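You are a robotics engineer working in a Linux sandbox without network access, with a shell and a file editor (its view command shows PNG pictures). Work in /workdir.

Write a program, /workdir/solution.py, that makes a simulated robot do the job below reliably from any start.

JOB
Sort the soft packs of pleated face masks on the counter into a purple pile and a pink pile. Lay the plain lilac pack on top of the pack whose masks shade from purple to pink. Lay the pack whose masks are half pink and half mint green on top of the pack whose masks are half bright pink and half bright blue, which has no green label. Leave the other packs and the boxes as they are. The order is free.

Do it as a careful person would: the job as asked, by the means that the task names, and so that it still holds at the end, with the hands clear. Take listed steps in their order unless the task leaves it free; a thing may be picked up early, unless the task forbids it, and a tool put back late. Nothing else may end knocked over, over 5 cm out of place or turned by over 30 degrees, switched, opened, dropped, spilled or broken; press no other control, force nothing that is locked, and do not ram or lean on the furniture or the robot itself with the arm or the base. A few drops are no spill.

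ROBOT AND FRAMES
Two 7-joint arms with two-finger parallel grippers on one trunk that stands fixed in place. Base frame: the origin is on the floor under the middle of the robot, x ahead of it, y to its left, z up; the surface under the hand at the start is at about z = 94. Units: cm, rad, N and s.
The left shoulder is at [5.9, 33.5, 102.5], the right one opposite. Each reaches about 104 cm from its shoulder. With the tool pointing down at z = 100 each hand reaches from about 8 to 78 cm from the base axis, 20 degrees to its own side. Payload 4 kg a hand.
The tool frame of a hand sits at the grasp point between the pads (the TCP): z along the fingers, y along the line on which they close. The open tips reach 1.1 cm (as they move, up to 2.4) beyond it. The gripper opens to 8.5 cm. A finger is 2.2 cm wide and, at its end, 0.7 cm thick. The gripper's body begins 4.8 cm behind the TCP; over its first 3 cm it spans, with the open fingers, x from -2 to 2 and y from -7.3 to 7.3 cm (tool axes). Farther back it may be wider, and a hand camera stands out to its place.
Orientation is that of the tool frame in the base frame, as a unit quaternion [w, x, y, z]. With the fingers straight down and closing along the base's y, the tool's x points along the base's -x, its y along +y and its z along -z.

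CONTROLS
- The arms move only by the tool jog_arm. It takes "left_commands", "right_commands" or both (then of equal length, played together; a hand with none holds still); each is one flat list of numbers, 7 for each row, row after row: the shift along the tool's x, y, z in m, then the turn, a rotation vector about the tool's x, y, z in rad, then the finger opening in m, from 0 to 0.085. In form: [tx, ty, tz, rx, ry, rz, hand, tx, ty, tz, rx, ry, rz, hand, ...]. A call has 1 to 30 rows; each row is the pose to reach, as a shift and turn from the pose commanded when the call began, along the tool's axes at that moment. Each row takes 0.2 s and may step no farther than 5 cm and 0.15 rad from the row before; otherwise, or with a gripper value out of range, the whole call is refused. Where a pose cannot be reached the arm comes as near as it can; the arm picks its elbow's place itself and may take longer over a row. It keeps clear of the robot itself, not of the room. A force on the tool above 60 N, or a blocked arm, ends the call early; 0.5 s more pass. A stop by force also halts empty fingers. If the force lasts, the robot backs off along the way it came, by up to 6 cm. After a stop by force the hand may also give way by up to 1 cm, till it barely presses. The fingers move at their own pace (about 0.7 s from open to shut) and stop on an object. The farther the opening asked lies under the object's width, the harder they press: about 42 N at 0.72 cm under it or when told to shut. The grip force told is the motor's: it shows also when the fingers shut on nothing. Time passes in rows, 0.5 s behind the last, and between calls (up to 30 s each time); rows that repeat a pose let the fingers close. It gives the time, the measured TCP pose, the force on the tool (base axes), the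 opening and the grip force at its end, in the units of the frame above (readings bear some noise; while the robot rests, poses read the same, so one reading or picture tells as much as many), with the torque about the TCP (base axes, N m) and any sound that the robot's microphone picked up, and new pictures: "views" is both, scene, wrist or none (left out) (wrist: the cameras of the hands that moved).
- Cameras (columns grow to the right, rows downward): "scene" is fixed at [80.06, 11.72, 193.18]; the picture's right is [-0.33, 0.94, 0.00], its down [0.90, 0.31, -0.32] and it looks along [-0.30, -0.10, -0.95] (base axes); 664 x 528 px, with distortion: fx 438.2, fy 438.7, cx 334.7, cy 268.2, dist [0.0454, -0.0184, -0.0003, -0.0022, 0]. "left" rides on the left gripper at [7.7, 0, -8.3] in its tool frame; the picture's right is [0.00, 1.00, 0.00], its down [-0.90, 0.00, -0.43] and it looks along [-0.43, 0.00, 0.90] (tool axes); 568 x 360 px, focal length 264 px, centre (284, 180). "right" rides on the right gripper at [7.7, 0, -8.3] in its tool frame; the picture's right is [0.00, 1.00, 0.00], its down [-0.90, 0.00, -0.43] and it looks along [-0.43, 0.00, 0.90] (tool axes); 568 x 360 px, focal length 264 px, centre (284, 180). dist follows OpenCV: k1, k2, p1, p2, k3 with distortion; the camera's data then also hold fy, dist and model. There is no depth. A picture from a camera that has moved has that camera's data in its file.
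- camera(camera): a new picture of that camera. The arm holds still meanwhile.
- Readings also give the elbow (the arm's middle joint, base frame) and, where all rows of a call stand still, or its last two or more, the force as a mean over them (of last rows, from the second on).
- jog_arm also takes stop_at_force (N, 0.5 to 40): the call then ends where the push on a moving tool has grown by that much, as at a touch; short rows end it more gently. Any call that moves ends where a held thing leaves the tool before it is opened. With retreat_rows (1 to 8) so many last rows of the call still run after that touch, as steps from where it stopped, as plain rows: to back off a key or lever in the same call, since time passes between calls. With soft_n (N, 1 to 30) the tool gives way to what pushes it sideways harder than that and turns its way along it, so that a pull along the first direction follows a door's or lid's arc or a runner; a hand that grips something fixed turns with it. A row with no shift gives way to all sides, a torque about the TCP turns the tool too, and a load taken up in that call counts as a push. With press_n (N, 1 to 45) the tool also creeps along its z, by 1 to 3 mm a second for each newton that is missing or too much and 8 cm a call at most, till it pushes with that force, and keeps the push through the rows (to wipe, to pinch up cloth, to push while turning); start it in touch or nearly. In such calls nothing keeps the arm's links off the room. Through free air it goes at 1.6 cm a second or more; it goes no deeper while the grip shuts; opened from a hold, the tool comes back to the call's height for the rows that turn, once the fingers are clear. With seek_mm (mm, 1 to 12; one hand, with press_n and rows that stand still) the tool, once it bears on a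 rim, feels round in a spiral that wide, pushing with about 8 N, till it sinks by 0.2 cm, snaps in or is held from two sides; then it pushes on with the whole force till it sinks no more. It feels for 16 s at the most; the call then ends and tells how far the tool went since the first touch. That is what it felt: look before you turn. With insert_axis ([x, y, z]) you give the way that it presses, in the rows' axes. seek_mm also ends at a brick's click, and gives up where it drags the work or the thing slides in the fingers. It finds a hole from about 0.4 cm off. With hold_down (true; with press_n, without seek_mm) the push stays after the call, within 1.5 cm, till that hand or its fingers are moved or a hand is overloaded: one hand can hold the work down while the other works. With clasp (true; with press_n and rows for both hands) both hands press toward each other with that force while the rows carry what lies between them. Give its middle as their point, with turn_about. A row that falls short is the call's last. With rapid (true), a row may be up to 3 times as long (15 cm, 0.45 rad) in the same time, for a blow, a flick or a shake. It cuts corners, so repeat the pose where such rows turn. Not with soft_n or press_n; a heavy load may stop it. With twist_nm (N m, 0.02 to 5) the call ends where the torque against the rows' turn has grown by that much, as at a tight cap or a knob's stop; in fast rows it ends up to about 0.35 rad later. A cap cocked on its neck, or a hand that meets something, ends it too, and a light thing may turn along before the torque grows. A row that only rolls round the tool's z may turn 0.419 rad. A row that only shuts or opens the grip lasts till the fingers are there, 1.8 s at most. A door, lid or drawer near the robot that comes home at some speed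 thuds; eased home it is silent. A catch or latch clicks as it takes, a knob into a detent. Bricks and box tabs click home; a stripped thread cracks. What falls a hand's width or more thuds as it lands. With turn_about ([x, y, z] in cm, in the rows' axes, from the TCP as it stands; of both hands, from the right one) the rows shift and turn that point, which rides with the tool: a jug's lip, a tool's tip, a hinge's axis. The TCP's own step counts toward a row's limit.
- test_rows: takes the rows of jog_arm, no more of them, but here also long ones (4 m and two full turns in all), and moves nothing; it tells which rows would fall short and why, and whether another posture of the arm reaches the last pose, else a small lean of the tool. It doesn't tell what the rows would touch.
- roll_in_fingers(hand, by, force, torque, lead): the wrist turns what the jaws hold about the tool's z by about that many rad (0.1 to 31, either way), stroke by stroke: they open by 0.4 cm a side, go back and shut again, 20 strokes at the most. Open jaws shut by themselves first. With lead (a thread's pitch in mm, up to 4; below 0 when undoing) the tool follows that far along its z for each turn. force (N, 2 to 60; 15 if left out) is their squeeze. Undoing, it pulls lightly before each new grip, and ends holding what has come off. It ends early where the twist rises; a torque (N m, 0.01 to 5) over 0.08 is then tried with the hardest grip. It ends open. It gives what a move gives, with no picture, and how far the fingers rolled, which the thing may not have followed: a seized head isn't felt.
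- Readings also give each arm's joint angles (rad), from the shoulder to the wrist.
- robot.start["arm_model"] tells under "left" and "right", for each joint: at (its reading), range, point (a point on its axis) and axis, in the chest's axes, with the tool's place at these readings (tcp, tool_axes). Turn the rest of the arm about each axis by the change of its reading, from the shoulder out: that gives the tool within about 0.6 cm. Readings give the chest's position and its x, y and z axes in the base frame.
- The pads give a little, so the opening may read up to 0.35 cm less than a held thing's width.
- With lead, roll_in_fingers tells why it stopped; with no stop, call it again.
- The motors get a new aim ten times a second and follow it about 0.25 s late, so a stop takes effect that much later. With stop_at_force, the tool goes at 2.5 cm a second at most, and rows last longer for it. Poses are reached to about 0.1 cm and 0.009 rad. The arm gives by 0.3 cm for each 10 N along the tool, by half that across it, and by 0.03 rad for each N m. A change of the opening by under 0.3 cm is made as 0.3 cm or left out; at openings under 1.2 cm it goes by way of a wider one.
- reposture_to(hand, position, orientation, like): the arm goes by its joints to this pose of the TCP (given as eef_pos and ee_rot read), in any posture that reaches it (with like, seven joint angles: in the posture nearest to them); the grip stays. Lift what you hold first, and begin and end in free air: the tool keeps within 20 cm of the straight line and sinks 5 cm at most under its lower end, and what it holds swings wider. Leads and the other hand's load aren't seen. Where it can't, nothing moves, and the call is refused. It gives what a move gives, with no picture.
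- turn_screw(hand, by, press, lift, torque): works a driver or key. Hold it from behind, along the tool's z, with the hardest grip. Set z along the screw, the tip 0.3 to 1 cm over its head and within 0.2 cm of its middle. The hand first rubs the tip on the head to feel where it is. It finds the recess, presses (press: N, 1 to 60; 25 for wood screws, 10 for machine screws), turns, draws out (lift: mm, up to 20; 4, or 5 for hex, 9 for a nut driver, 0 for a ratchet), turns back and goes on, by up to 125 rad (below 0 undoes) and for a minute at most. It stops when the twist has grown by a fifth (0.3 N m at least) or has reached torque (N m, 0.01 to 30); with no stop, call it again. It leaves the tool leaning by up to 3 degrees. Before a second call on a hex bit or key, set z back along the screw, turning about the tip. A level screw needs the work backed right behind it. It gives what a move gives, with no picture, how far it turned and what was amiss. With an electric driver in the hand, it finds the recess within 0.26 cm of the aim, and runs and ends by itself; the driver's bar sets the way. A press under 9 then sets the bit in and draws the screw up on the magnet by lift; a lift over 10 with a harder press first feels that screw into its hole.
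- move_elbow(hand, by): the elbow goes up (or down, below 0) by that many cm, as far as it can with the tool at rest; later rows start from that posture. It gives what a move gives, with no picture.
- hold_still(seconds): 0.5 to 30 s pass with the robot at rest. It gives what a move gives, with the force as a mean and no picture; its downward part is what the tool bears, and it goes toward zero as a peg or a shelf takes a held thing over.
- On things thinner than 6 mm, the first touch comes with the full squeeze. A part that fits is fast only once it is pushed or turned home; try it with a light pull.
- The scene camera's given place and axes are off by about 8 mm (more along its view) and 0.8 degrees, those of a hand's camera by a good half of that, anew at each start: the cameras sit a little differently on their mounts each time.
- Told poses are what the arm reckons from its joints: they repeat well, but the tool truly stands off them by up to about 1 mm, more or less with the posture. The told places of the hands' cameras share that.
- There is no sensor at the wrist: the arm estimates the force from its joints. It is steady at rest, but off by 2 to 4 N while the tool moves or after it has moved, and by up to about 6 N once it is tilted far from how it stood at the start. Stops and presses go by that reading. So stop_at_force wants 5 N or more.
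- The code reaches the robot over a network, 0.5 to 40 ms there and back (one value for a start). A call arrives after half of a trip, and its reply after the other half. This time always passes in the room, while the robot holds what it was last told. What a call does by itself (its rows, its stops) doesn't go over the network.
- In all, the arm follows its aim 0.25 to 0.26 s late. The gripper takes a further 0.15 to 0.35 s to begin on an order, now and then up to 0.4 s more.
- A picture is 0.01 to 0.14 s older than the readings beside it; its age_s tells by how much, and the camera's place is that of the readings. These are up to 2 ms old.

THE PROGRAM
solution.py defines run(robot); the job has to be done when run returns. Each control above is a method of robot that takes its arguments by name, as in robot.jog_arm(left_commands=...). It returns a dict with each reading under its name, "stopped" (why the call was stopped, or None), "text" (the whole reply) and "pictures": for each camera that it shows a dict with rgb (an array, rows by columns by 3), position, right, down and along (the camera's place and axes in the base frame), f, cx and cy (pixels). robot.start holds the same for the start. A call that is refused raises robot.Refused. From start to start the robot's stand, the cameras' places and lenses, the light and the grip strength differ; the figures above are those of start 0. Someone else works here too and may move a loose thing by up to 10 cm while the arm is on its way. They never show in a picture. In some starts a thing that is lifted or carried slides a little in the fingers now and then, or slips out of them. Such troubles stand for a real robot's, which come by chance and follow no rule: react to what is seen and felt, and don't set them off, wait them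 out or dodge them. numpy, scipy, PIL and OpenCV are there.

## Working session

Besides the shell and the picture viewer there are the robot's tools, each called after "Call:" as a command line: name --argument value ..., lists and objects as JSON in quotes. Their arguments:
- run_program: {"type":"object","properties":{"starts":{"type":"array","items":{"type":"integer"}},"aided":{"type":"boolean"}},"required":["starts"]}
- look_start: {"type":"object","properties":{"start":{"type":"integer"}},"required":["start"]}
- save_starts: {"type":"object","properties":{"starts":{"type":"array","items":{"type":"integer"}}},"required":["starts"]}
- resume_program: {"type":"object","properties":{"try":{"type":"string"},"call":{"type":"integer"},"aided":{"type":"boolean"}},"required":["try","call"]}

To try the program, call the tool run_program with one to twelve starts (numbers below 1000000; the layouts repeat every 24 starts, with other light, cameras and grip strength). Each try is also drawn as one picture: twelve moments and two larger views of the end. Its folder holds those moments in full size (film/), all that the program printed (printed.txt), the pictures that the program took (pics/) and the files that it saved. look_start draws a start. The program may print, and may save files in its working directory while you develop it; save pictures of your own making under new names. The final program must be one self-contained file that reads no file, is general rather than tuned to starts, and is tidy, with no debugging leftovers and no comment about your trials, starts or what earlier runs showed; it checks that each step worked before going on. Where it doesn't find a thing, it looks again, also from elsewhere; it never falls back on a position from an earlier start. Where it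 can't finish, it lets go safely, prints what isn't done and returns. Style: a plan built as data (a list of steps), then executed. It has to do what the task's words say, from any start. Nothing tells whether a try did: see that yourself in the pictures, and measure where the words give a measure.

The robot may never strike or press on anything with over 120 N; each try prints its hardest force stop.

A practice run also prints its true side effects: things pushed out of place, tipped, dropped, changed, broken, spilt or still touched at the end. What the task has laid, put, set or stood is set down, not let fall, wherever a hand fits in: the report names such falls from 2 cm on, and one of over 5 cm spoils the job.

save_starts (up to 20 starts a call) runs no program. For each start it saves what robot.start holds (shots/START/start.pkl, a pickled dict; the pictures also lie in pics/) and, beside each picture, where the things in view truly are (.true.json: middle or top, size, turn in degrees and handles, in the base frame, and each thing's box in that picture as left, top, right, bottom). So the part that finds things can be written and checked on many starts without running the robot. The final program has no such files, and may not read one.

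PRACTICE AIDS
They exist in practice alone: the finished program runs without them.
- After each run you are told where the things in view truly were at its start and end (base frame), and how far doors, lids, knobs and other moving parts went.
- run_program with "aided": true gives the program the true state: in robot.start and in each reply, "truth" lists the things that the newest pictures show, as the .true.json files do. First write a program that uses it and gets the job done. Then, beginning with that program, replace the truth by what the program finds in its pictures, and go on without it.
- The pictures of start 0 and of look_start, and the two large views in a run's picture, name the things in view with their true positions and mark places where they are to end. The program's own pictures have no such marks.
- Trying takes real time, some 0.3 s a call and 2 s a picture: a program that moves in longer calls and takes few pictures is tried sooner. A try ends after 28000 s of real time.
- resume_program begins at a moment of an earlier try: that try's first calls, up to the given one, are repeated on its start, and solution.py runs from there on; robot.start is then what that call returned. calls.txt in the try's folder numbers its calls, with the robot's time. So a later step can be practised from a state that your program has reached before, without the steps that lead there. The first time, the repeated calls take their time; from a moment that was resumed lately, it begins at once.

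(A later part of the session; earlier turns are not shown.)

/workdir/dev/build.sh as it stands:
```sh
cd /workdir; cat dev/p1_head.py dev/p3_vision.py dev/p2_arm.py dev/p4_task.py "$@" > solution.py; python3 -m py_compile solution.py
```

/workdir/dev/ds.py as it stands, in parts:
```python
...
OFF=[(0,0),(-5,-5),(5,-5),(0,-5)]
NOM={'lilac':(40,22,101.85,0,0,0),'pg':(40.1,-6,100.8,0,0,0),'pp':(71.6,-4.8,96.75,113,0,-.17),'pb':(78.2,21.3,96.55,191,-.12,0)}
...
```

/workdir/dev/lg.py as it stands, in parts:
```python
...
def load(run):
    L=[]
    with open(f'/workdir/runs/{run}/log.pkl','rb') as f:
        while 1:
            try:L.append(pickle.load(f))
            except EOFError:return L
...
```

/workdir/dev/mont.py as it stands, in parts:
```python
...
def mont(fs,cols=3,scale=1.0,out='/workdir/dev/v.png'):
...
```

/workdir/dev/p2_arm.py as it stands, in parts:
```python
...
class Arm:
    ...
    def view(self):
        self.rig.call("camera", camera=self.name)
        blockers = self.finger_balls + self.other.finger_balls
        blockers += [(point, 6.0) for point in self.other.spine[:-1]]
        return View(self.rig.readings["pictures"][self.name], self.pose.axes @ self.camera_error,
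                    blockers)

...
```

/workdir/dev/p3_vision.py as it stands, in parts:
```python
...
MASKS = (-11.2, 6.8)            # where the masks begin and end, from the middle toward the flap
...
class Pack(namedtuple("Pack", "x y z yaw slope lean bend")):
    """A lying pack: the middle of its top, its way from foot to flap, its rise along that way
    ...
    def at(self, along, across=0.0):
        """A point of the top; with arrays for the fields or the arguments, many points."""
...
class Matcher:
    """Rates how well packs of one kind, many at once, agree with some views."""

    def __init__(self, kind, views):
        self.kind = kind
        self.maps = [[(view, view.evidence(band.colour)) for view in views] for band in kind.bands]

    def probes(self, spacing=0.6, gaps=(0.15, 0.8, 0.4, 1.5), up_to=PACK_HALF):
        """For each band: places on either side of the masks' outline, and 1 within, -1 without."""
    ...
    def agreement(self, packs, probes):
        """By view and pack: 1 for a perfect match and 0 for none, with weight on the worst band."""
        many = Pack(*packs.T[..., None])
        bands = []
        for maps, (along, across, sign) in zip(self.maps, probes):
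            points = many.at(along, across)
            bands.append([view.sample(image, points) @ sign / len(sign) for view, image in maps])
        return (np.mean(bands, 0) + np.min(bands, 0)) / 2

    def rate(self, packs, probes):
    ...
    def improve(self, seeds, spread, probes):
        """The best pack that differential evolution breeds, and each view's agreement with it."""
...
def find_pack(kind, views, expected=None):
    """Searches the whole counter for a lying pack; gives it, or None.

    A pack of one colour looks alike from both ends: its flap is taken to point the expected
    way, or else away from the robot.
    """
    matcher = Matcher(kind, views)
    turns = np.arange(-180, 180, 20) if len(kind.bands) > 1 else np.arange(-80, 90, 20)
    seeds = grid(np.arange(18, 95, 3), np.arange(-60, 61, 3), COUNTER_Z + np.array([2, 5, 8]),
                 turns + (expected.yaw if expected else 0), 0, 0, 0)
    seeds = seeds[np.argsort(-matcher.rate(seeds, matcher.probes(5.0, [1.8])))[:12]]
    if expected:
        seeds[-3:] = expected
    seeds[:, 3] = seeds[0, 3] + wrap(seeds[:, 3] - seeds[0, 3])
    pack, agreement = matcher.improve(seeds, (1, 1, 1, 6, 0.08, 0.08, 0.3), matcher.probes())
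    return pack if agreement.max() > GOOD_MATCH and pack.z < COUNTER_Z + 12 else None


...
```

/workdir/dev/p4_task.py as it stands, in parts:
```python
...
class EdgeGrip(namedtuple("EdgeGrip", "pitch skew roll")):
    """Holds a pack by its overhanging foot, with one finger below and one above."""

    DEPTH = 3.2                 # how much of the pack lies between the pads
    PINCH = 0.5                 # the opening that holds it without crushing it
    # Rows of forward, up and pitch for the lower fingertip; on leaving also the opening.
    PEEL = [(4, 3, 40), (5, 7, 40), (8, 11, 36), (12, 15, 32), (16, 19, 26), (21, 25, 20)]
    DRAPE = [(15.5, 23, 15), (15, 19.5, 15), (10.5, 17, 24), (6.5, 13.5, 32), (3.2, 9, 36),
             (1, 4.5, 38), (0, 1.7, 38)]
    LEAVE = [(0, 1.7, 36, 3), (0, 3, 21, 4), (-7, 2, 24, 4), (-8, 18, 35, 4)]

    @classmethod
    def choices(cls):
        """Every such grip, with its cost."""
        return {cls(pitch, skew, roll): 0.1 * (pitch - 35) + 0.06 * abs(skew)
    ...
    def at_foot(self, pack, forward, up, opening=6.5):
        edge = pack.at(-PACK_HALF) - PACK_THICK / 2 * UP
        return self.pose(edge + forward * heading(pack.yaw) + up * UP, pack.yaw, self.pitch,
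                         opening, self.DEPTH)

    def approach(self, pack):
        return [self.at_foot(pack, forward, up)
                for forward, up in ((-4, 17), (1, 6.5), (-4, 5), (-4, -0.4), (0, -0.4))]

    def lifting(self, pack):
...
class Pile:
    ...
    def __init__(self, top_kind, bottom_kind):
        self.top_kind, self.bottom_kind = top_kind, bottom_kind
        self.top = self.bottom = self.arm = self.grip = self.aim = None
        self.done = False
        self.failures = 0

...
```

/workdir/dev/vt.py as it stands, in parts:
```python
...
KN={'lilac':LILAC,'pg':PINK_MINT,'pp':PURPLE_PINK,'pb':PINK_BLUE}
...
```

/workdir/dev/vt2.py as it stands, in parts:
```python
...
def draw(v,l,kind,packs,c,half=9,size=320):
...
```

```bash
cd /workdir && cut -c1-220 runs/028_start28/trace.txt; cat runs/028_start28/printed.txt | head -30; cat dev/sm.py dev/pm.py dev/vt2.py; sed -n 1,40p dev/vt.py
```

```text
1 survey jog_ 1.9 left [ 40.5  21.7 117.1] op 8.51 F [0.0, 0.3, -1.3] 
2 survey repo 7.5 left [ 42.7  45.9 128.9] op 8.51 F [0.8, -2.0, -0.5] 
3 survey jog_ 8.4 right [ 44.1 -13.3 117. ] op 8.51 F [-0.1, 1.5, 0.7] 
4 survey repo 13.8 right [ 42.8 -41.5 129. ] op 8.51 F [1.3, -1.5, 1.2] 
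   fit 6 lilac [ 40.5  22.5 101.8  -0.4] [ 0.01 -0.04 -0.17  9.    0.79  0.63] foot [ 28.03  22.53 102.39]
   fit 6 purple and pink [ 72.1  -5.   96.6 113.2] [ 0.05 -0.2  -0.08  9.    0.86  0.78] foot [ 77.01 -16.45  96.31]
7 choose_grip repo 22.2 left [ 27.3  22.  120.5] op 8.51 F [-0.3, -1.1, 0.4] 
GRIP left EdgeGrip [ 35  20 180]
   fit 9 lilac [ 40.2  22.1 101.8  -0.6] [ 0.02  0.03 -0.    9.    0.82  0.62] foot [ 27.66  22.2  101.58]
10 take jog_ 24.2 left [ 31.9  21.6 109.3] op 6.53 F [-1.0, -1.6, 1.2] 
   fit 12 lilac [ 40.1  21.8 101.8  -1.7] [ 0.02  0.03 -0.    9.    0.75  0.63] foot [ 27.57  22.22 101.58]
13 take jog_ 26.2 left [ 26.8  21.8 102.3] op 6.53 F [-1.0, -0.4, 2.4] 
   fit 14 lilac [ 40.   22.4 101.6   0.9] [ 0.02  0.03 -0.    9.    0.52  0.61] foot [ 27.49  22.19 101.47]
15 take jog_ 27.5 left [ 30.8  21.6 102.2] op 6.53 F [-1.9, -0.1, -0.3] 
16 take jog_ 31.1 left [ 28.8  21.4 103. ] op 0.19 F [1.3, 0.1, 0.7] 
17 lift jog_ 36.4 left [ 46.5  21.6 127.5] op 0.16 F [-1.8, -2.2, -1.8] 
   fit 18 lilac [90.6 48.4 81.  18.9] [-0.03  0.2   0.18  9.    0.41] foot [78.85 44.36 80.7 ]
19 carry jog_ 40.5 left [ 72.9  -9.1 119.7] op 0.19 F [0.1, -0.9, -0.8] 
   fit 20 lilac [90.1 47.9 81.3 20.6] [-0.06  0.2   0.16  9.    0.42] foot [78.43 43.51 81.36]
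   fit 22 purple and pink [ 72.1  -5.   96.6 111.9] [ 0.05 -0.2  -0.08  9.    0.1   0.76] foot [ 76.74 -16.6   96.31]
23 lay jog_ 46.6 left [ 67.2   4.8 100.2] op 0.19 F [-0.4, -1.4, 0.9] 
   fit 25 lilac [ 70.9  -6.5  97.1 -86.5] [-0.03  0.19  0.22  9.    0.5   0.6 ] foot [70.09  5.89 96.49]
26 lay jog_ 52.1 left [ 73.   -9.1 119.5] op 0.19 F [-0.3, -1.5, -1.1] 
27 lay jog_ 58.0 left [ 66.7   5.5 100.7] op 0.19 F [-0.3, -1.2, 1.0] 
   fit 29 lilac [ 72.6  -4.4  98.  -65.2] [-0.04  0.18 -0.92  9.    0.53  0.64] foot [ 67.87   5.9  102.15]
30 let_go jog_ 61.2 left [ 67.1   5.3 103.1] op 4.06 F [-1.1, -1.2, -0.5] 
31 let_go jog_ 62.1 left [ 63.5  11.2 102. ] op 4.06 F [-0.4, -2.6, -0.2] 
32 let_go jog_ 64.9 left [ 63.3  11.6 118.3] op 4.06 F [-1.2, -2.0, -1.6] 
33 inspect jog_ 66.4 left [ 63.3  11.6 118.3] op 8.51 F [0.2, -1.7, -0.6] 
34 inspect repo 74.2 left [ 42.7  45.9 128.9] op 8.51 F [1.2, -1.2, 0.0] 
   fit 36 lilac [ 73.8  -5.6  97.7 -68.5] [-0.05  0.24 -0.41  9.    0.61  0.76] foot [ 69.28   5.8  100.06]
   fit 36 purple and pink [ 71.7  -4.9  96.9 113.7] [ 0.03 -0.22  0.12  9.    0.32  0.38] foot [ 76.75 -16.36  96.07]
   fit 38 pink and green [ 40.5  -5.9 100.    1. ] [-0.01 -0.01 -0.32  9.    0.73  0.56] foot [ 28.15  -6.17 101.47]
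   fit 38 pink and blue [  78.5   21.5   96.  -168.8] [-0.06  0.03 -0.29  9.    0.83  0.68] foot [90.69 23.93 98.02]
39 choose_grip repo 84.9 right [ 27.5  -6.5 119.4] op 8.51 F [0.8, -1.3, 2.1] 
GRIP right EdgeGrip [40 10  0]
   fit 41 pink and green [ 40.5  -5.9 100.2   0.7] [ 0.01 -0.06 -0.15  9.    0.73  0.72] foot [ 28.03  -6.08 100.7 ]
42 take jog_ 86.9 right [ 32.3  -6.3 108.1] op 6.56 F [0.7, -1.7, 1.0] 
   fit 44 pink and green [ 40.5  -5.8 100.2  -1. ] [ 0.01 -0.06 -0.15  9.    0.63  0.71] foot [ 28.04  -5.61 100.7 ]
45 take jog_ 88.8 right [ 27.4  -5.9 101.2] op 6.56 F [2.0, -2.1, 2.5] 
   fit 46 pink and green [ 40.   -4.6 100.9   6.7] [ 0.01  0.07 -0.15  9.    0.25  0.59] foot [ 27.61  -6.05 101.44]
47 survey jog_ 90.4 right [ 23.5  -6.7 104.3] op 6.56 F [1.0, -0.5, 1.3] 
48 survey jog_ 91.9 right [ 23.6  -6.7 117. ] op 8.48 F [1.6, -1.9, 0.6] 
49 survey repo 98.3 right [ 42.9 -41.5 129. ] op 8.48 F [1.4, -1.0, -0.1] 
   fit 51 pink and green [ 40.5  -6.  100.    1.1] [-0.01 -0.01 -0.3   9.    0.73  0.56] foot [ 28.1   -6.22 101.31]
   fit 51 pink and blue [  78.4   21.6   96.  -168.6] [-0.06  0.02 -0.27  9.    0.82  0.69] foot [90.59 24.06 97.93]
52 choose_grip repo 108.9 right [ 27.4  -6.5 119.3] op 8.48 F [2.1, -1.3, 2.1] 
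GRIP right EdgeGrip [40 10  0]
   fit 54 pink and green [ 40.6  -5.9 100.2   0.1] [ 0.01 -0.06 -0.15  9.    0.71  0.71] foot [ 28.09  -5.95 100.71]
55 take jog_ 111.0 right [ 32.5  -6.2 108.1] op 6.53 F [0.1, -2.2, 3.5] 
   fit 57 pink and green [ 40.5  -5.7 100.2  -0.2] [ 0.01 -0.06 -0.15  9.    0.59  0.7 ] foot [ 28.07  -5.69 100.71]
58 take jog_ 113.0 right [ 27.3  -6.  101.3] op 6.53 F [-1.3, -1.2, 2.5] 
   fit 59 pink and green [ 40.   -4.7 100.9   6.1] [ 0.01  0.06 -0.15  9.    0.25  0.56] foot [ 27.64  -6.03 101.4 ]
60 survey jog_ 114.5 right [ 23.5  -6.9 104.5] op 6.53 F [2.4, -1.9, -0.8] 
61 survey jog_ 116.1 right [ 23.5  -6.8 117. ] op 8.51 F [1.7, -0.6, 2.0] 
62 survey repo 121.4 right [ 42.8 -41.6 129. ] op 8.51 F [0.4, -0.8, 2.2] 
   fit 64 pink and green [ 40.5  -6.  100.    0.9] [-0.01 -0.01 -0.3   9.    0.74  0.55] foot [ 28.11  -6.17 101.4 ]
   fit 64 pink and blue [  78.3   21.7   96.  -167.9] [-0.07  0.02 -0.23  9.    0.83  0.68] foot [90.44 24.34 97.89]
65 choose_grip repo 132.0 right [ 27.4  -6.4 119.3] op 8.51 F [1.4, -0.8, 2.4] 
GRIP right EdgeGrip [40 10  0]
   fit 67 pink and green [ 40.5  -5.9 100.2   0.1] [ 0.01 -0.06 -0.14  9.    0.72  0.73] foot [ 28.04  -5.95 100.75]
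68 take jog_ 134.2 right [ 32.4  -6.3 108.1] op 6.46 F [1.9, -2.1, 0.9] 
   fit 70 pink and green [ 40.5  -5.8 100.2  -1.2] [ 0.01 -0.06 -0.14  9.    0.62  0.69] foot [ 28.03  -5.52 100.75]
71 take jog_ 136.1 right [ 27.2  -5.7 101.3] op 6.46 F [0.9, -2.4, 2.9] 
   fit 72 pink and green [ 40.   -4.7 100.9   5.9] [ 0.01  0.07 -0.14  9.    0.27  0.59] foot [ 27.64  -5.99 101.4 ]
73 survey jog_ 137.6 right [ 23.6  -6.5 104.5] op 6.46 F [2.2, -2.4, 0.5] 
74 survey jog_ 139.2 right [ 23.5  -6.7 117. ] op 8.51 F [1.2, -1.7, -0.6] 
75 survey repo 144.6 right [ 42.9 -41.5 129. ] op 8.51 F [0.3, -1.0, 1.3] 
   fit 77 pink and green [ 40.5  -6.  100.    1. ] [-0.   -0.01 -0.3   9.    0.74  0.56] foot [ 28.1   -6.17 101.36]
   fit 77 pink and blue [  78.2   21.8   96.  -167.8] [-0.09  0.01 -0.18  9.    0.82  0.69] foot [90.33 24.48 97.8 ]
78 choose_grip repo 155.9 right [ 37.   -6.  119.8] op 8.51 F [-0.1, -2.7, 2.2] 
GRIP right TopGrip [45  0]
   fit 80 pink and green [ 40.5  -5.9 100.   -0.5] [-0.01 -0.03 -0.25  9.    0.76  0.48] foot [ 28.04  -5.79 101.16]
81 take jog_ 158.9 right [ 37.1  -5.9 103.1] op 7.04 F [-1.0, -1.5, 2.4] 
82 take jog_ 161.4 right [ 37.3  -5.9 101.7] op 7.04 F [1.5, -0.6, 3.9] stopped in row 10 (right hand): the force on the tool changed by as much as was asked; the commanded pose now lies on the row's line, as far along a
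83 take jog_ 171.1 right [ 36.5  -5.8 102.2] op 0.45 F [-0.5, -1.3, 8.0] 
84 lift jog_ 173.7 right [ 36.4  -6.  116. ] op 0.16 F [0.1, 0.6, -1.2] 
   fit 85 pink and green [ 77.1  30.8 102.5   7.7] [-0.09  0.03  1.01  9.    0.21] foot [66.08 29.31 99.59]
86 carry jog_ 178.4 right [ 74.1  20.9 116.1] op 0.13 F [0.7, -2.4, -0.9] 
   fit 87 pink and green [ 78.1  30.3 100.3   5.2] [ 0.01  0.   -0.12  9.    0.23] foot [ 65.67  29.12 100.59]
   fit 89 pink and blue [  77.8   22.1   96.  -167.9] [-0.09  0.01 -0.18  9.    0.79  0.02] foot [89.94 24.72 97.8 ]
90 lay jog_ 180.2 right [ 73.8  21.2 113.5] op 0.0 F [0.4, -2.7, 1.1] stopped in row 4 (right hand): the held thing left the tool; the commanded pose is now the measured one stopped in row 4 (right hand): the held thing 
   fit 91 pink and green [75.1 21.1 95.9  2.8] [ 0.18  0.14 -0.24  9.    0.67] foot [62.75 20.51 94.7 ]
92 survey jog_ 182.0 right [ 73.7  21.2 117.1] op 8.51 F [0.8, -2.0, 2.5] 
93 survey repo 189.4 right [ 42.8 -41.5 128.9] op 8.51 F [2.7, -2.1, 2.4] 
   fit 95 pink and green [75.2 21.3 96.  -0.1] [ 0.12  0.03 -0.13  9.    0.75  0.63] foot [62.76 21.32 94.98]
   fit 95 pink and blue [  77.7   21.7   94.7 -166.1] [-0.26  0.03  0.23  9.    0.37  0.29] foot [89.78 24.65 96.88]
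   fit 97 pink and green [75.2 21.3 95.9  0. ] [ 0.12  0.03 -0.12  9.    0.75  0.62] foot [62.77 21.27 94.92]
   fit 97 pink and blue [  78.    21.8   94.8 -166.7] [-0.25  0.03  0.29  9.    0.36  0.3 ] foot [90.01 24.67 96.74]
   fit 99 lilac [ 73.4  -5.7  97.3 -68.8] [-0.01  0.24 -0.48  9.    0.59  0.76] foot [68.98  5.67 99.48]
   fit 99 purple and pink [ 71.4  -5.1  96.5 114.8] [ 0.03 -0.22 -0.11  9.    0.32  0.38] foot [ 76.61 -16.45  96.52]
take failed: the pink and green pack cannot be made out
take failed: the pink and green pack cannot be made out
take failed: the pink and green pack cannot be made out
!! 90 180.2 ['stopped in row 4 (right hand): the held thing left the tool; the commanded pose is now the measured one']
lay failed: the right arm stopped: stopped in row 4 (right hand): the held thing left the tool; the commanded pose is now the measured one
Done: the lilac pack on the purple and pink pack.
Done: the pink and green pack on the pink and blue pack.
"""summary of depth, pivot and drag"""
import sys;sys.path.insert(0,'/workdir/dev')
from lg import *
for run in sys.argv[1:]:
    L=load(run)
    for h,n in(('left','lilac'),('right','pink and g')):
        o=[run,h[0]];last=None;S={}
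        for i,l in enumerate(L):
            p=np.array(l[h+'_eef_pos'])
            if l['control']=='camera' or (last is not None and np.abs(last-p).max()<.1):continue
            last=p;A=Rotation.from_quat(np.roll(l[h+'_ee_rot'],-1)).as_matrix();tip=p+2.4*A[:,2];t=T(l,n)
            if 'corners' not in t:continue
            k=ends(t,tip);f=k[2:].mean(0);e=k[2]-k[3]
            S.setdefault(l['step'],[]).append(((tip-f)@A[:,2],np.degrees(np.arctan((e@A[:,2])/(e@A[:,0]))),np.array(t['centre']),(l[h+'_opening'],l[h+'_grasp_force'])))
        for s in('pinch','take','lift','carry','drape','lay'):
            if s in S:o+=[s[0],'%.1f %3.0f'%S[s][-1][:2]]
        S['drape']=S.get('drape',S.get('lay'))
        if 'let_go' in S and S['drape']:o+=['op',S['drape'][-1][3],'drag',np.array([np.linalg.norm((x[2]-S['drape'][-1][2])[:2]) for x in S['let_go']])]
        print(*o)
import sys;sys.path.insert(0,'/workdir/dev')
from lg import *;from mont import mont;import cv2
L=load(sys.argv[1]);I=[int(a)-1 for a in sys.argv[2:]] or [i for i,l in enumerate(L) if l['pic']]
ims=[np.ascontiguousarray((255*(L[i]['pic']['rgb'][...,::-1]/255)**.7).astype('uint8')) for i in I]
for i,m in zip(I,ims):cv2.putText(m,f"{i+1} {L[i]['step']} {L[i]['cam']}",(3,14),0,.5,(0,255,255))
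mont(ims,3,1)
from vt import *
def draw(v,l,kind,packs,c,half=9,size=320):
    u,w,d=v.project(c);k=size/2/(half*v.focal/d);M=np.array([[k,0,size/2-k*u],[0,k,size/2-k*w]])
    e=np.zeros(v.free.shape+(3,));
    for i,b in enumerate(kind.bands):e[...,i]=v.evidence(b.colour)*100+100
    e[...,2]=e[...,0];out=[]
    for im in(l['pic']['rgb'][...,::-1],e.astype('uint8')):
        im=cv2.warpAffine(np.ascontiguousarray(im),M,(size,size))
        for p,col in zip(packs,((0,255,255),(0,0,255))):
            a=np.linspace(*MASKS,12);P=p.at(np.r_[a,a[::-1]],np.repeat([-MASKS_HALF_WIDTH,MASKS_HALF_WIDTH],12));uv=np.array(v.project(P)[:2]).T@M[:,:2].T+M[:,2]
            cv2.polylines(im,[(uv*8).astype('int32')],True,col,1,cv2.LINE_AA,3)
        out.append(im)
    return out
def cases():
    if os.path.exists('/tmp/cases.pkl'):return pickle.load(open('/tmp/cases.pkl','rb'))
    C=[];seen=set()
    for r in RUNS[::-1]:
        n=int(r.split('start')[1]);L=lload(r)
        if n in seen or L[0]['step']!='survey':continue
        seen.add(n);Rr=[g for g in groups(L) if g[0]['step']=='reach']
        for k,c,gs in(('lilac',1,Rr[:2]),('pg',2,Rr[2:4])):
            if len(gs)==2:C.append((n,k,gs[0][c],gs[1][c]))
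    pickle.dump(C,open('/tmp/cases.pkl','wb'));return C
if __name__=='__main__':
    ims=[];D={}
    for n,k,lh,ln in cases():
        x,y,z,*_=NOM[k];t=Pack(x+OFF[n%4][0],y+OFF[n%4][1],z,0,0,0,0);H,N=view(n,lh),view(n,ln)
        p,s=fit_foot(KN[k],[H,N],t._replace(x=t.x+.3));e=p.at(-12.5)-t.at(-12.5)
        D.setdefault(k,[]).append([*e,p.yaw,*p[4:],s]);D.setdefault(k+str(n%4),[]).append([*e,p.yaw,*p[4:],s])
        if n in(21,36):ims+=draw(H,lh,KN[k],[p,t],t.at(-9))+draw(N,ln,KN[k],[p,t],t.at(-9),11)
    stats(dict(sorted(D.items())));mont(ims,4,1.2)
from ds import *
import time
for f in('p1_head','p3_vision','p2_arm'):exec(open(f'/workdir/dev/{f}.py').read())
class R0:
    def __init__(s,n):s.start=load(n)
@functools.cache
def kin(n):
    s=load(n);return {h:Kinematics(s['arm_model'][h],np.array(s['chest position']),np.array(s['chest axes'])) for h in SIDE}
def tool(l,h):return Pose(np.array(l[h+'_eef_pos']),Rotation.from_quat(np.roll(l[h+'_ee_rot'],-1)).as_matrix(),l[h+'_opening'])
def view(n,l):
    B=[];sh=0
    for h in SIDE:
        t=tool(l,h);r=2.4-1.3*(t.opening/8.5)**2
        B+=[(t.point+t.axes@(0,s*(t.opening/2+y),r-z),rad) for s in(-1,1) for y,z,rad in((.4,.5,1),(.5,1.7,1.2),(.8,3,1.5),(1.5,5,2.2))]
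        if h==l['cam']:sh=t.axes@mount(n,h)
        else:B+=[(p,6.5) for p in kin(n)[h].spine(np.array([l[h+'_joint angles']]))[0][:-1]]
    return View(l['pic'],sh,B)
KN={'lilac':LILAC,'pg':PINK_MINT,'pp':PURPLE_PINK,'pb':PINK_BLUE}
def groups(L):
    G=[]
    for i,l in enumerate(L):
        if l['cam']=='scene' and i+2<len(L) and L[i+2]['cam']=='right':G.append(L[i:i+3])
    return G
def turned(p):
    m=p.at(sum(MASKS));return Pack(*m,p.yaw+180,-p.slope,-p.lean,0)
def nerr(n,k,p):
    x,y,z,yaw,*_=NOM[k];d=np.array(p[:3])-(x+OFF[n%4][0],y+OFF[n%4][1],z)
    return [d@heading(yaw),d@heading(yaw+90),d[2],wrap(p.yaw-yaw),*p[4:]]
def stats(D):
    for k,v in D.items():v=np.array(v);print(k,len(v),v.mean(0),'sd',v.std(0),'maxdev',np.abs(v-v.mean(0)).max(0)[:4],'min',v[:,-1].min().round(2))
if __name__=='__main__':
    D={};seen=set();t0=time.time()
    for r in RUNS[::-1]:
        n=int(r.split('start')[1]);L=lload(r)
        if n in seen or L[0]['step']!='survey':continue
        seen.add(n);G=groups(L);V=[view(n,l) for l in G[0]];F={}
        for k,kind in KN.items():
            p,s=find_pack(kind,V[1:])
            if k=='lilac' and abs(wrap(p.yaw))>90:p,s=find_pack(kind,V[1:],turned(p))
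            F[k]=p;D.setdefault('survey '+k,[]).append(nerr(n,k,p)+[s])
```

```bash
cd /workdir && cat dev/ds.py dev/lg.py dev/mont.py; cat > dev/ff.py <<'E'
import sys;sys.path.insert(0,'/workdir/dev')
from vt2 import *
import lg
L=lg.load(sys.argv[1]);n=int(sys.argv[2]);ims=[]
for k,a,b in (('lilac',11,14),('pg',43,46)):
    x,y,z,*_=NOM[k];t=Pack(x+OFF[n%4][0],y+OFF[n%4][1],z,0,0,0,0)
    lh,ln=L[a-1],L[b-1];H,N=view(n,lh),view(n,ln)
    m=Matcher(KN[k],[H,N]);p,s=m.improve(t,(0.4,.4,.5,2,0,.04,0),m.probes(0.2,[.06,.3,.15,.7],MASKS[0]+4));print(np.array(p),s)
    ims+=draw(H,lh,KN[k],[p,t],t.at(-9))+draw(N,ln,KN[k],[p,t],t.at(-9),11)
mont(ims,4,1.2)
E
python3 dev/ff.py 028 28
```

```text
"""collects the logged pictures"""
from fc2 import *
from lg import load as lload,T,ends
np.set_printoptions(precision=2)
import glob,os,pickle,functools
RUNS=[os.path.basename(os.path.dirname(f)) for f in sorted(glob.glob('/workdir/runs/*/log.pkl'))]
@functools.cache
def mount(n,h):
    f=f'/tmp/mount_{n}_{h}.npy'
    if not os.path.exists(f):s=load(n);np.save(f,fit(toolcam(s,h,s['pictures'][h]))[0])
    return np.load(f)
def cal(n,l):
    p=l['pic'];h=l['cam']
    if h=='scene':return p
    A=Rotation.from_quat(np.roll(l[h+'_ee_rot'],-1)).as_matrix()
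    return dict(p,position=np.array(p['position'])+A@mount(n,h))
OFF=[(0,0),(-5,-5),(5,-5),(0,-5)]
NOM={'lilac':(40,22,101.85,0,0,0),'pg':(40.1,-6,100.8,0,0,0),'pp':(71.6,-4.8,96.75,113,0,-.17),'pb':(78.2,21.3,96.55,191,-.12,0)}
def plane(n,k,A,B):
    x,y,z,yaw,sl,le=NOM[k];c,s=np.cos(np.radians(yaw)),np.sin(np.radians(yaw))
    return np.stack([x+OFF[n%4][0]+A*c-B*s,y+OFF[n%4][1]+A*s+B*c,z+sl*A+le*B],-1)
if __name__=='__main__':
    ims=[];seen=set()
    for r in RUNS:
        n=int(r.split('start')[1]);L=lload(r)
        if n in seen or L[0]['step']!='survey':continue
        seen.add(n)
        if n==12:print(np.array([toolcam(l,'left',l['pic'])['position'] for l in L if l['cam']=='left']).std(0),toolcam(L[5],'left',L[5]['pic'])['position'],toolcam(load(12),'left',load(12)['pictures']['left'])['position'])
        row=[]
        for l in [l for l in L if l['pic']][1:3]:
            p=cal(n,l)
            for k in NOM:
                A,B=np.meshgrid(np.arange(10,-14,-1/6),np.arange(7.5,-7.5,-1/5),indexing='ij')
                uv=proj(p,plane(n,k,A,B)).reshape(A.shape+(2,)).astype('f');row.append(cv2.remap(p['rgb'][...,::-1],uv,None,cv2.INTER_CUBIC))
        im=np.hstack(row);cv2.putText(im,str(n),(2,12),0,.45,(0,255,255));ims.append(im)
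    mont(ims,3,1);print(sorted(seen))
import pickle,sys,numpy as np
from scipy.spatial.transform import Rotation
np.set_printoptions(precision=1,suppress=True,linewidth=200)
def load(run):
    L=[]
    with open(f'/workdir/runs/{run}/log.pkl','rb') as f:
        while 1:
            try:L.append(pickle.load(f))
            except EOFError:return L
def T(l,n):return ([t for t in l.get('truth',[]) if t['name'].startswith(n)] or [{}])[0]
def ends(t,tip):
    k=np.array(t['corners'])
    if np.linalg.norm(k[0]-k[1])>np.linalg.norm(k[1]-k[2]):k=np.roll(k,1,0)
    if np.linalg.norm(k[:2].mean(0)-tip)<np.linalg.norm(k[2:].mean(0)-tip):k=np.roll(k,2,0)
    return k
if __name__=='__main__':
    L=load(sys.argv[1]);h=sys.argv[2];n={'left':'lilac','right':'pink and g'}[h] if len(sys.argv)<4 else sys.argv[3];last=None
    for i,l in enumerate(L):
        p=np.array(l[h+'_eef_pos'])
        if l['control']=='camera' or (last is not None and np.abs(last-p).max()<.02):continue
        last=p;A=Rotation.from_quat(np.roll(l[h+'_ee_rot'],-1)).as_matrix();tip=p+2.4*A[:,2];t=T(l,n)
        u=A[:,2]*[1,1,0];u/=np.linalg.norm(u)+1e-9;M=np.array([u,np.cross([0,0,1],u),[0,0,1]])
        o=[i+1,l['step'][:6],round(l['time']),tip,l[h+'_opening']]
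        if t:o+=['c',M@(t['centre']-tip)]
        if 'corners' in t:k=ends(t,tip);o+=['flap',M@(k[:2].mean(0)-tip),'foot',M@(k[2]-tip),M@(k[3]-tip),t['top_z']]
        print(*o)
import cv2,numpy as np,sys
def mont(fs,cols=3,scale=1.0,out='/workdir/dev/v.png'):
    ims=[cv2.imread(f) if isinstance(f,str) else f for f in fs]
    for f,i in zip(fs,ims):
        if isinstance(f,str):cv2.putText(i,f.split('/')[-1][:-4],(3,14),0,.5,(0,255,255),1)
    H=max(i.shape[0] for i in ims);W=max(i.shape[1] for i in ims)
    ims=[cv2.copyMakeBorder(i,0,H-i.shape[0],0,W-i.shape[1],0) for i in ims]
    while len(ims)%cols:ims.append(np.zeros_like(ims[0]))
    m=np.vstack([np.hstack(ims[i:i+cols]) for i in range(0,len(ims),cols)])
    cv2.imwrite(out,cv2.resize(m,None,fx=scale,fy=scale,interpolation=cv2.INTER_AREA if scale<1 else cv2.INTER_CUBIC))
if __name__=='__main__':mont(sys.argv[3:],int(sys.argv[1]),float(sys.argv[2]))Traceback (most recent call last):
  File "/workdir/dev/ff.py", line 4, in <module>
    L=lg.load(sys.argv[1]);n=int(sys.argv[2]);ims=[]
  File "/workdir/dev/lg.py", line 6, in load
    with open(f'/workdir/runs/{run}/log.pkl','rb') as f:
         ~~~~^^^^^^^^^^^^^^^^^^^^^^^^^^^^^^^^^^^^^
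FileNotFoundError: [Errno 2] No such file or directory: '/workdir/runs/028/log.pkl'
```

View /workdir/dev/v.png

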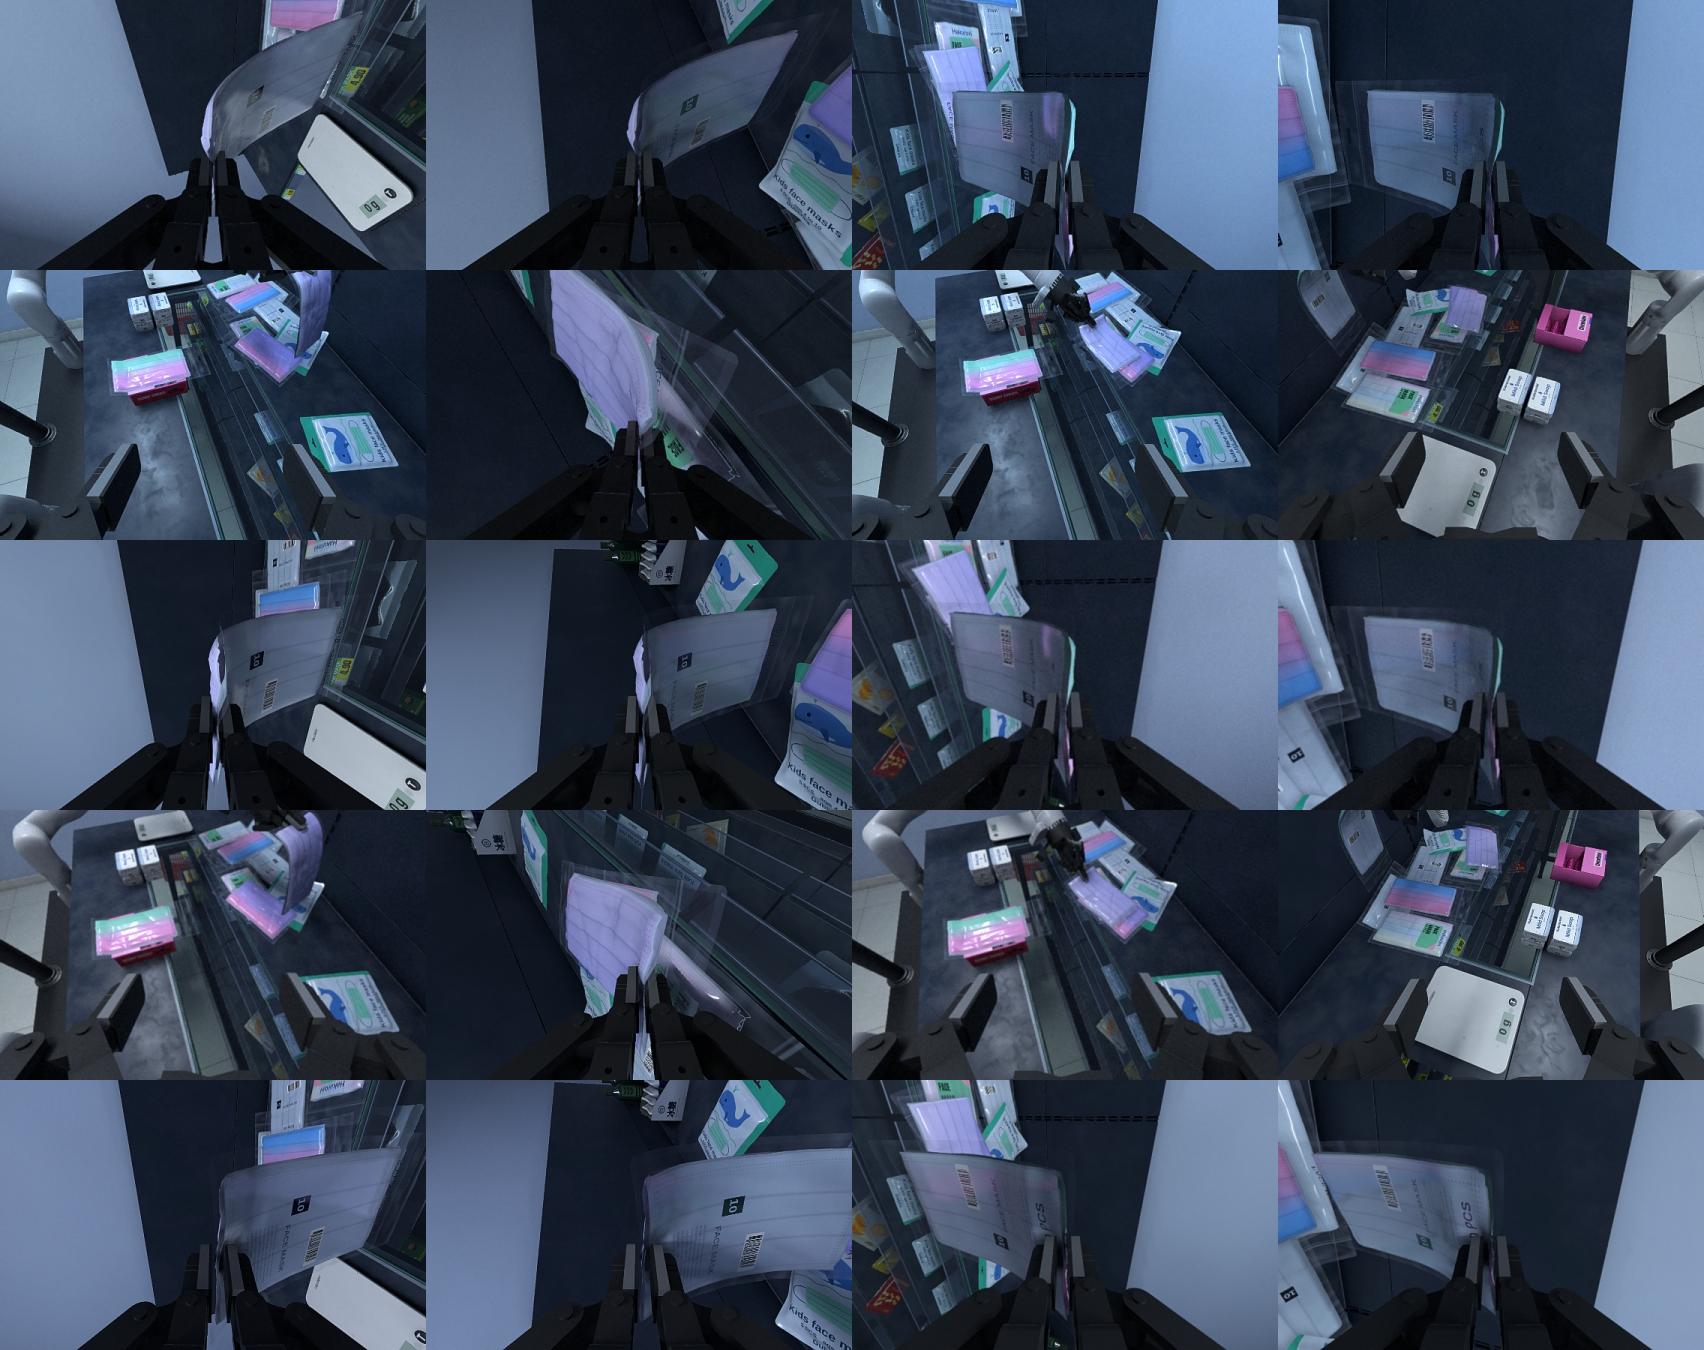

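```bash
cd /workdir && python3 dev/ff.py 028_start28 28
```

```text
[ 39.98  22.43 101.5    1.19   0.     0.03   0.  ] [0.51 0.6 ]
[ 40.2   -5.75 101.2   -0.49   0.    -0.03   0.  ] [0.3  0.46]
```

View /workdir/dev/v.png

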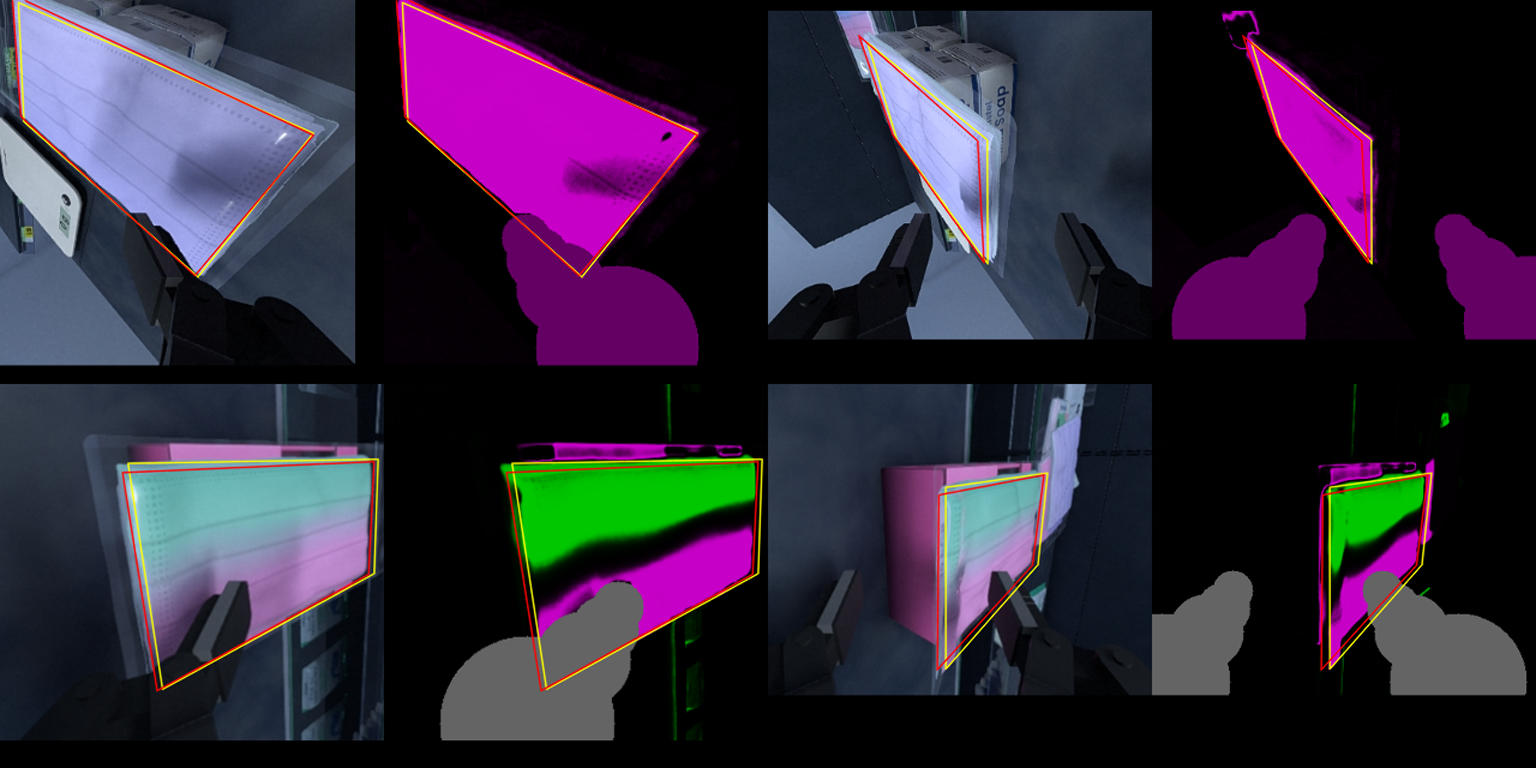

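```bash
cd /workdir && python3 dev/sm.py 028_start28; python3 dev/lg.py 028_start28 left | sed -n 4,20p | cut -c1-200
python3 - <<'E'
import re
p='/workdir/dev/p3_vision.py';s=open(p).read()
s=s.replace('''    def __init__(self, kind, views):
        self.kind = kind
''','''    def __init__(self, kind, views, worst_band_weight=0.5):
        self.kind, self.worst_band_weight = kind, worst_band_weight
''')
s=s.replace('''"""By view and pack: 1 for a perfect match and 0 for none, with weight on the worst band."""''','''"""By view and pack: 1 for a perfect match and 0 for none."""''')
s=s.replace('''        return (np.mean(bands, 0) + np.min(bands, 0)) / 2
''','''        mean = np.mean(bands, 0)
        return mean + self.worst_band_weight * (np.min(bands, 0) - mean)
''')
s=s.replace('''    matcher = Matcher(kind, views)
    probes = matcher.probes(0.2''','''    matcher = Matcher(kind, views, worst_band_weight=0)
    probes = matcher.probes(0.2''')
open(p,'w').write(s)
p='/workdir/dev/p4_task.py';s=open(p).read()
s=s.replace('''        return [self.at_foot(pack, forward, up)
                for forward, up in ((-4, 17), (1, 6.5), (-4, 5), (-4, -0.4), (0, -0.4))]
''','''        """Leads by a peek from above, with the fingers aside, to the grip round the foot."""
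        hover, peek, *rest = [self.at_foot(pack, forward, up) for forward, up in self.APPROACH]
        return [hover, peek._replace(point=peek.point - 4 * peek.axes[:, 0]), *rest]
''')
s=s.replace('''    PEEL = [''','''    APPROACH = [(-4, 17), (1, 6.5), (-4, 5), (-4, -0.4), (0, -0.4)]
    PEEL = [''')
open(p,'w').write(s)
E
sh dev/build.sh dev/dbg.py
```

```text
028_start28 l t 3.2 -21 l 3.3 -25 c 3.3 -29 l 2.8 -23 op (0.19, 11.0) drag [1.6 1.5 1.4]
028_start28 r t 6.7  66 l 6.6  55 c 7.5  21 l -17.6  47
7 choose 22 [ 29.1  22.8 119.2] 8.51 c [  9.7  -5.1 -17.9]
10 take 24 [ 33.8  22.4 108. ] 6.53 c [ 5.5 -2.9 -6.7]
13 take 26 [ 28.6  22.5 101.1] 6.53 c [10.3 -4.7  0.2]
15 take 28 [ 32.6  22.4 100.9] 6.53 c [ 6.5 -3.5  0.4]
16 take 31 [ 30.6  22.3 101.8] 0.19 c [ 8.2 -4.1 -0.4] flap [19.6 -9.3 -0.9] foot [-0.3  6.2  1.5] [-5.3 -4.5  1.7] 103.8
17 lift 36 [ 48.6  22.5 126.7] 0.16 c [ 2.4 -2.3 -8.7] flap [  5.1  -4.3 -20.6] foot [-0.5  5.9  1.3] [-5.4 -4.3  1.8] 128.7
19 carry 40 [ 74.5 -10.7 119.1] 0.19 c [ 2.9 -3.  -8. ] flap [  5.8  -6.1 -19.6] foot [-0.3  6.2  1.1] [-5.8 -3.9  1.8] 121.2
23 lay 47 [68.6  3.4 98.9] 0.19 c [ 7.3 -5.9 -1.3] flap [ 17.  -13.6  -3. ] foot [1.7 5.7 2.5] [-5.4 -3.1  1.9] 101.6
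26 lay 52 [ 74.5 -10.8 118.9] 0.19 c [ 2.9 -2.  -8.2] flap [  5.9  -4.2 -20. ] foot [0.3 6.6 1.7] [-5.4 -3.1  1.2] 120.8
27 lay 58 [68.3  4.4 99.3] 0.19 c [ 7.8 -4.4 -1.1] flap [ 18.3 -10.8  -1.9] foot [0.9 6.6 2.4] [-5.  -2.9  1.7] 101.9
30 let_go 61 [ 68.9   3.9 102.3] 4.06 c [ 8.7 -4.5 -4. ] flap [ 19.2 -11.2  -5.3] foot [ 1.8  7.3 -1. ] [-4.9 -3.1 -1.6] 101.7
31 let_go 62 [ 65.2   9.8 101.1] 4.06 c [15.2 -6.9 -3.5] flap [ 25.7 -13.7  -4.1] foot [ 8.   5.2 -3.1] [ 1.3 -5.  -4.7] 98.8
32 let_go 65 [ 65.   10.4 117. ] 4.06 c [ 15.3  -7.8 -19.4] flap [ 25.7 -15.1 -20. ] foot [  8.7   4.5 -19. ] [  1.7  -5.4 -20.6] 98.8
33 inspec 66 [ 65.   10.4 117. ] 8.51 c [ 15.3  -7.9 -19.4] flap [ 25.6 -15.1 -20. ] foot [  8.6   4.4 -19. ] [  1.6  -5.5 -20.6] 98.8
34 inspec 74 [ 43.4  44.1 127.5] 8.51 c [ 56.1  10.8 -30. ] flap [ 68.7  10.8 -30.5] foot [ 43.6  17.1 -29.5] [ 43.5   4.9 -31.2] 98.8
39 choose 85 [ 43.4  44.1 127.5] 8.51 c [ 56.1  10.9 -30. ] flap [ 68.7  10.8 -30.5] foot [ 43.6  17.2 -29.5] [ 43.5   5.  -31.2] 98.7
```

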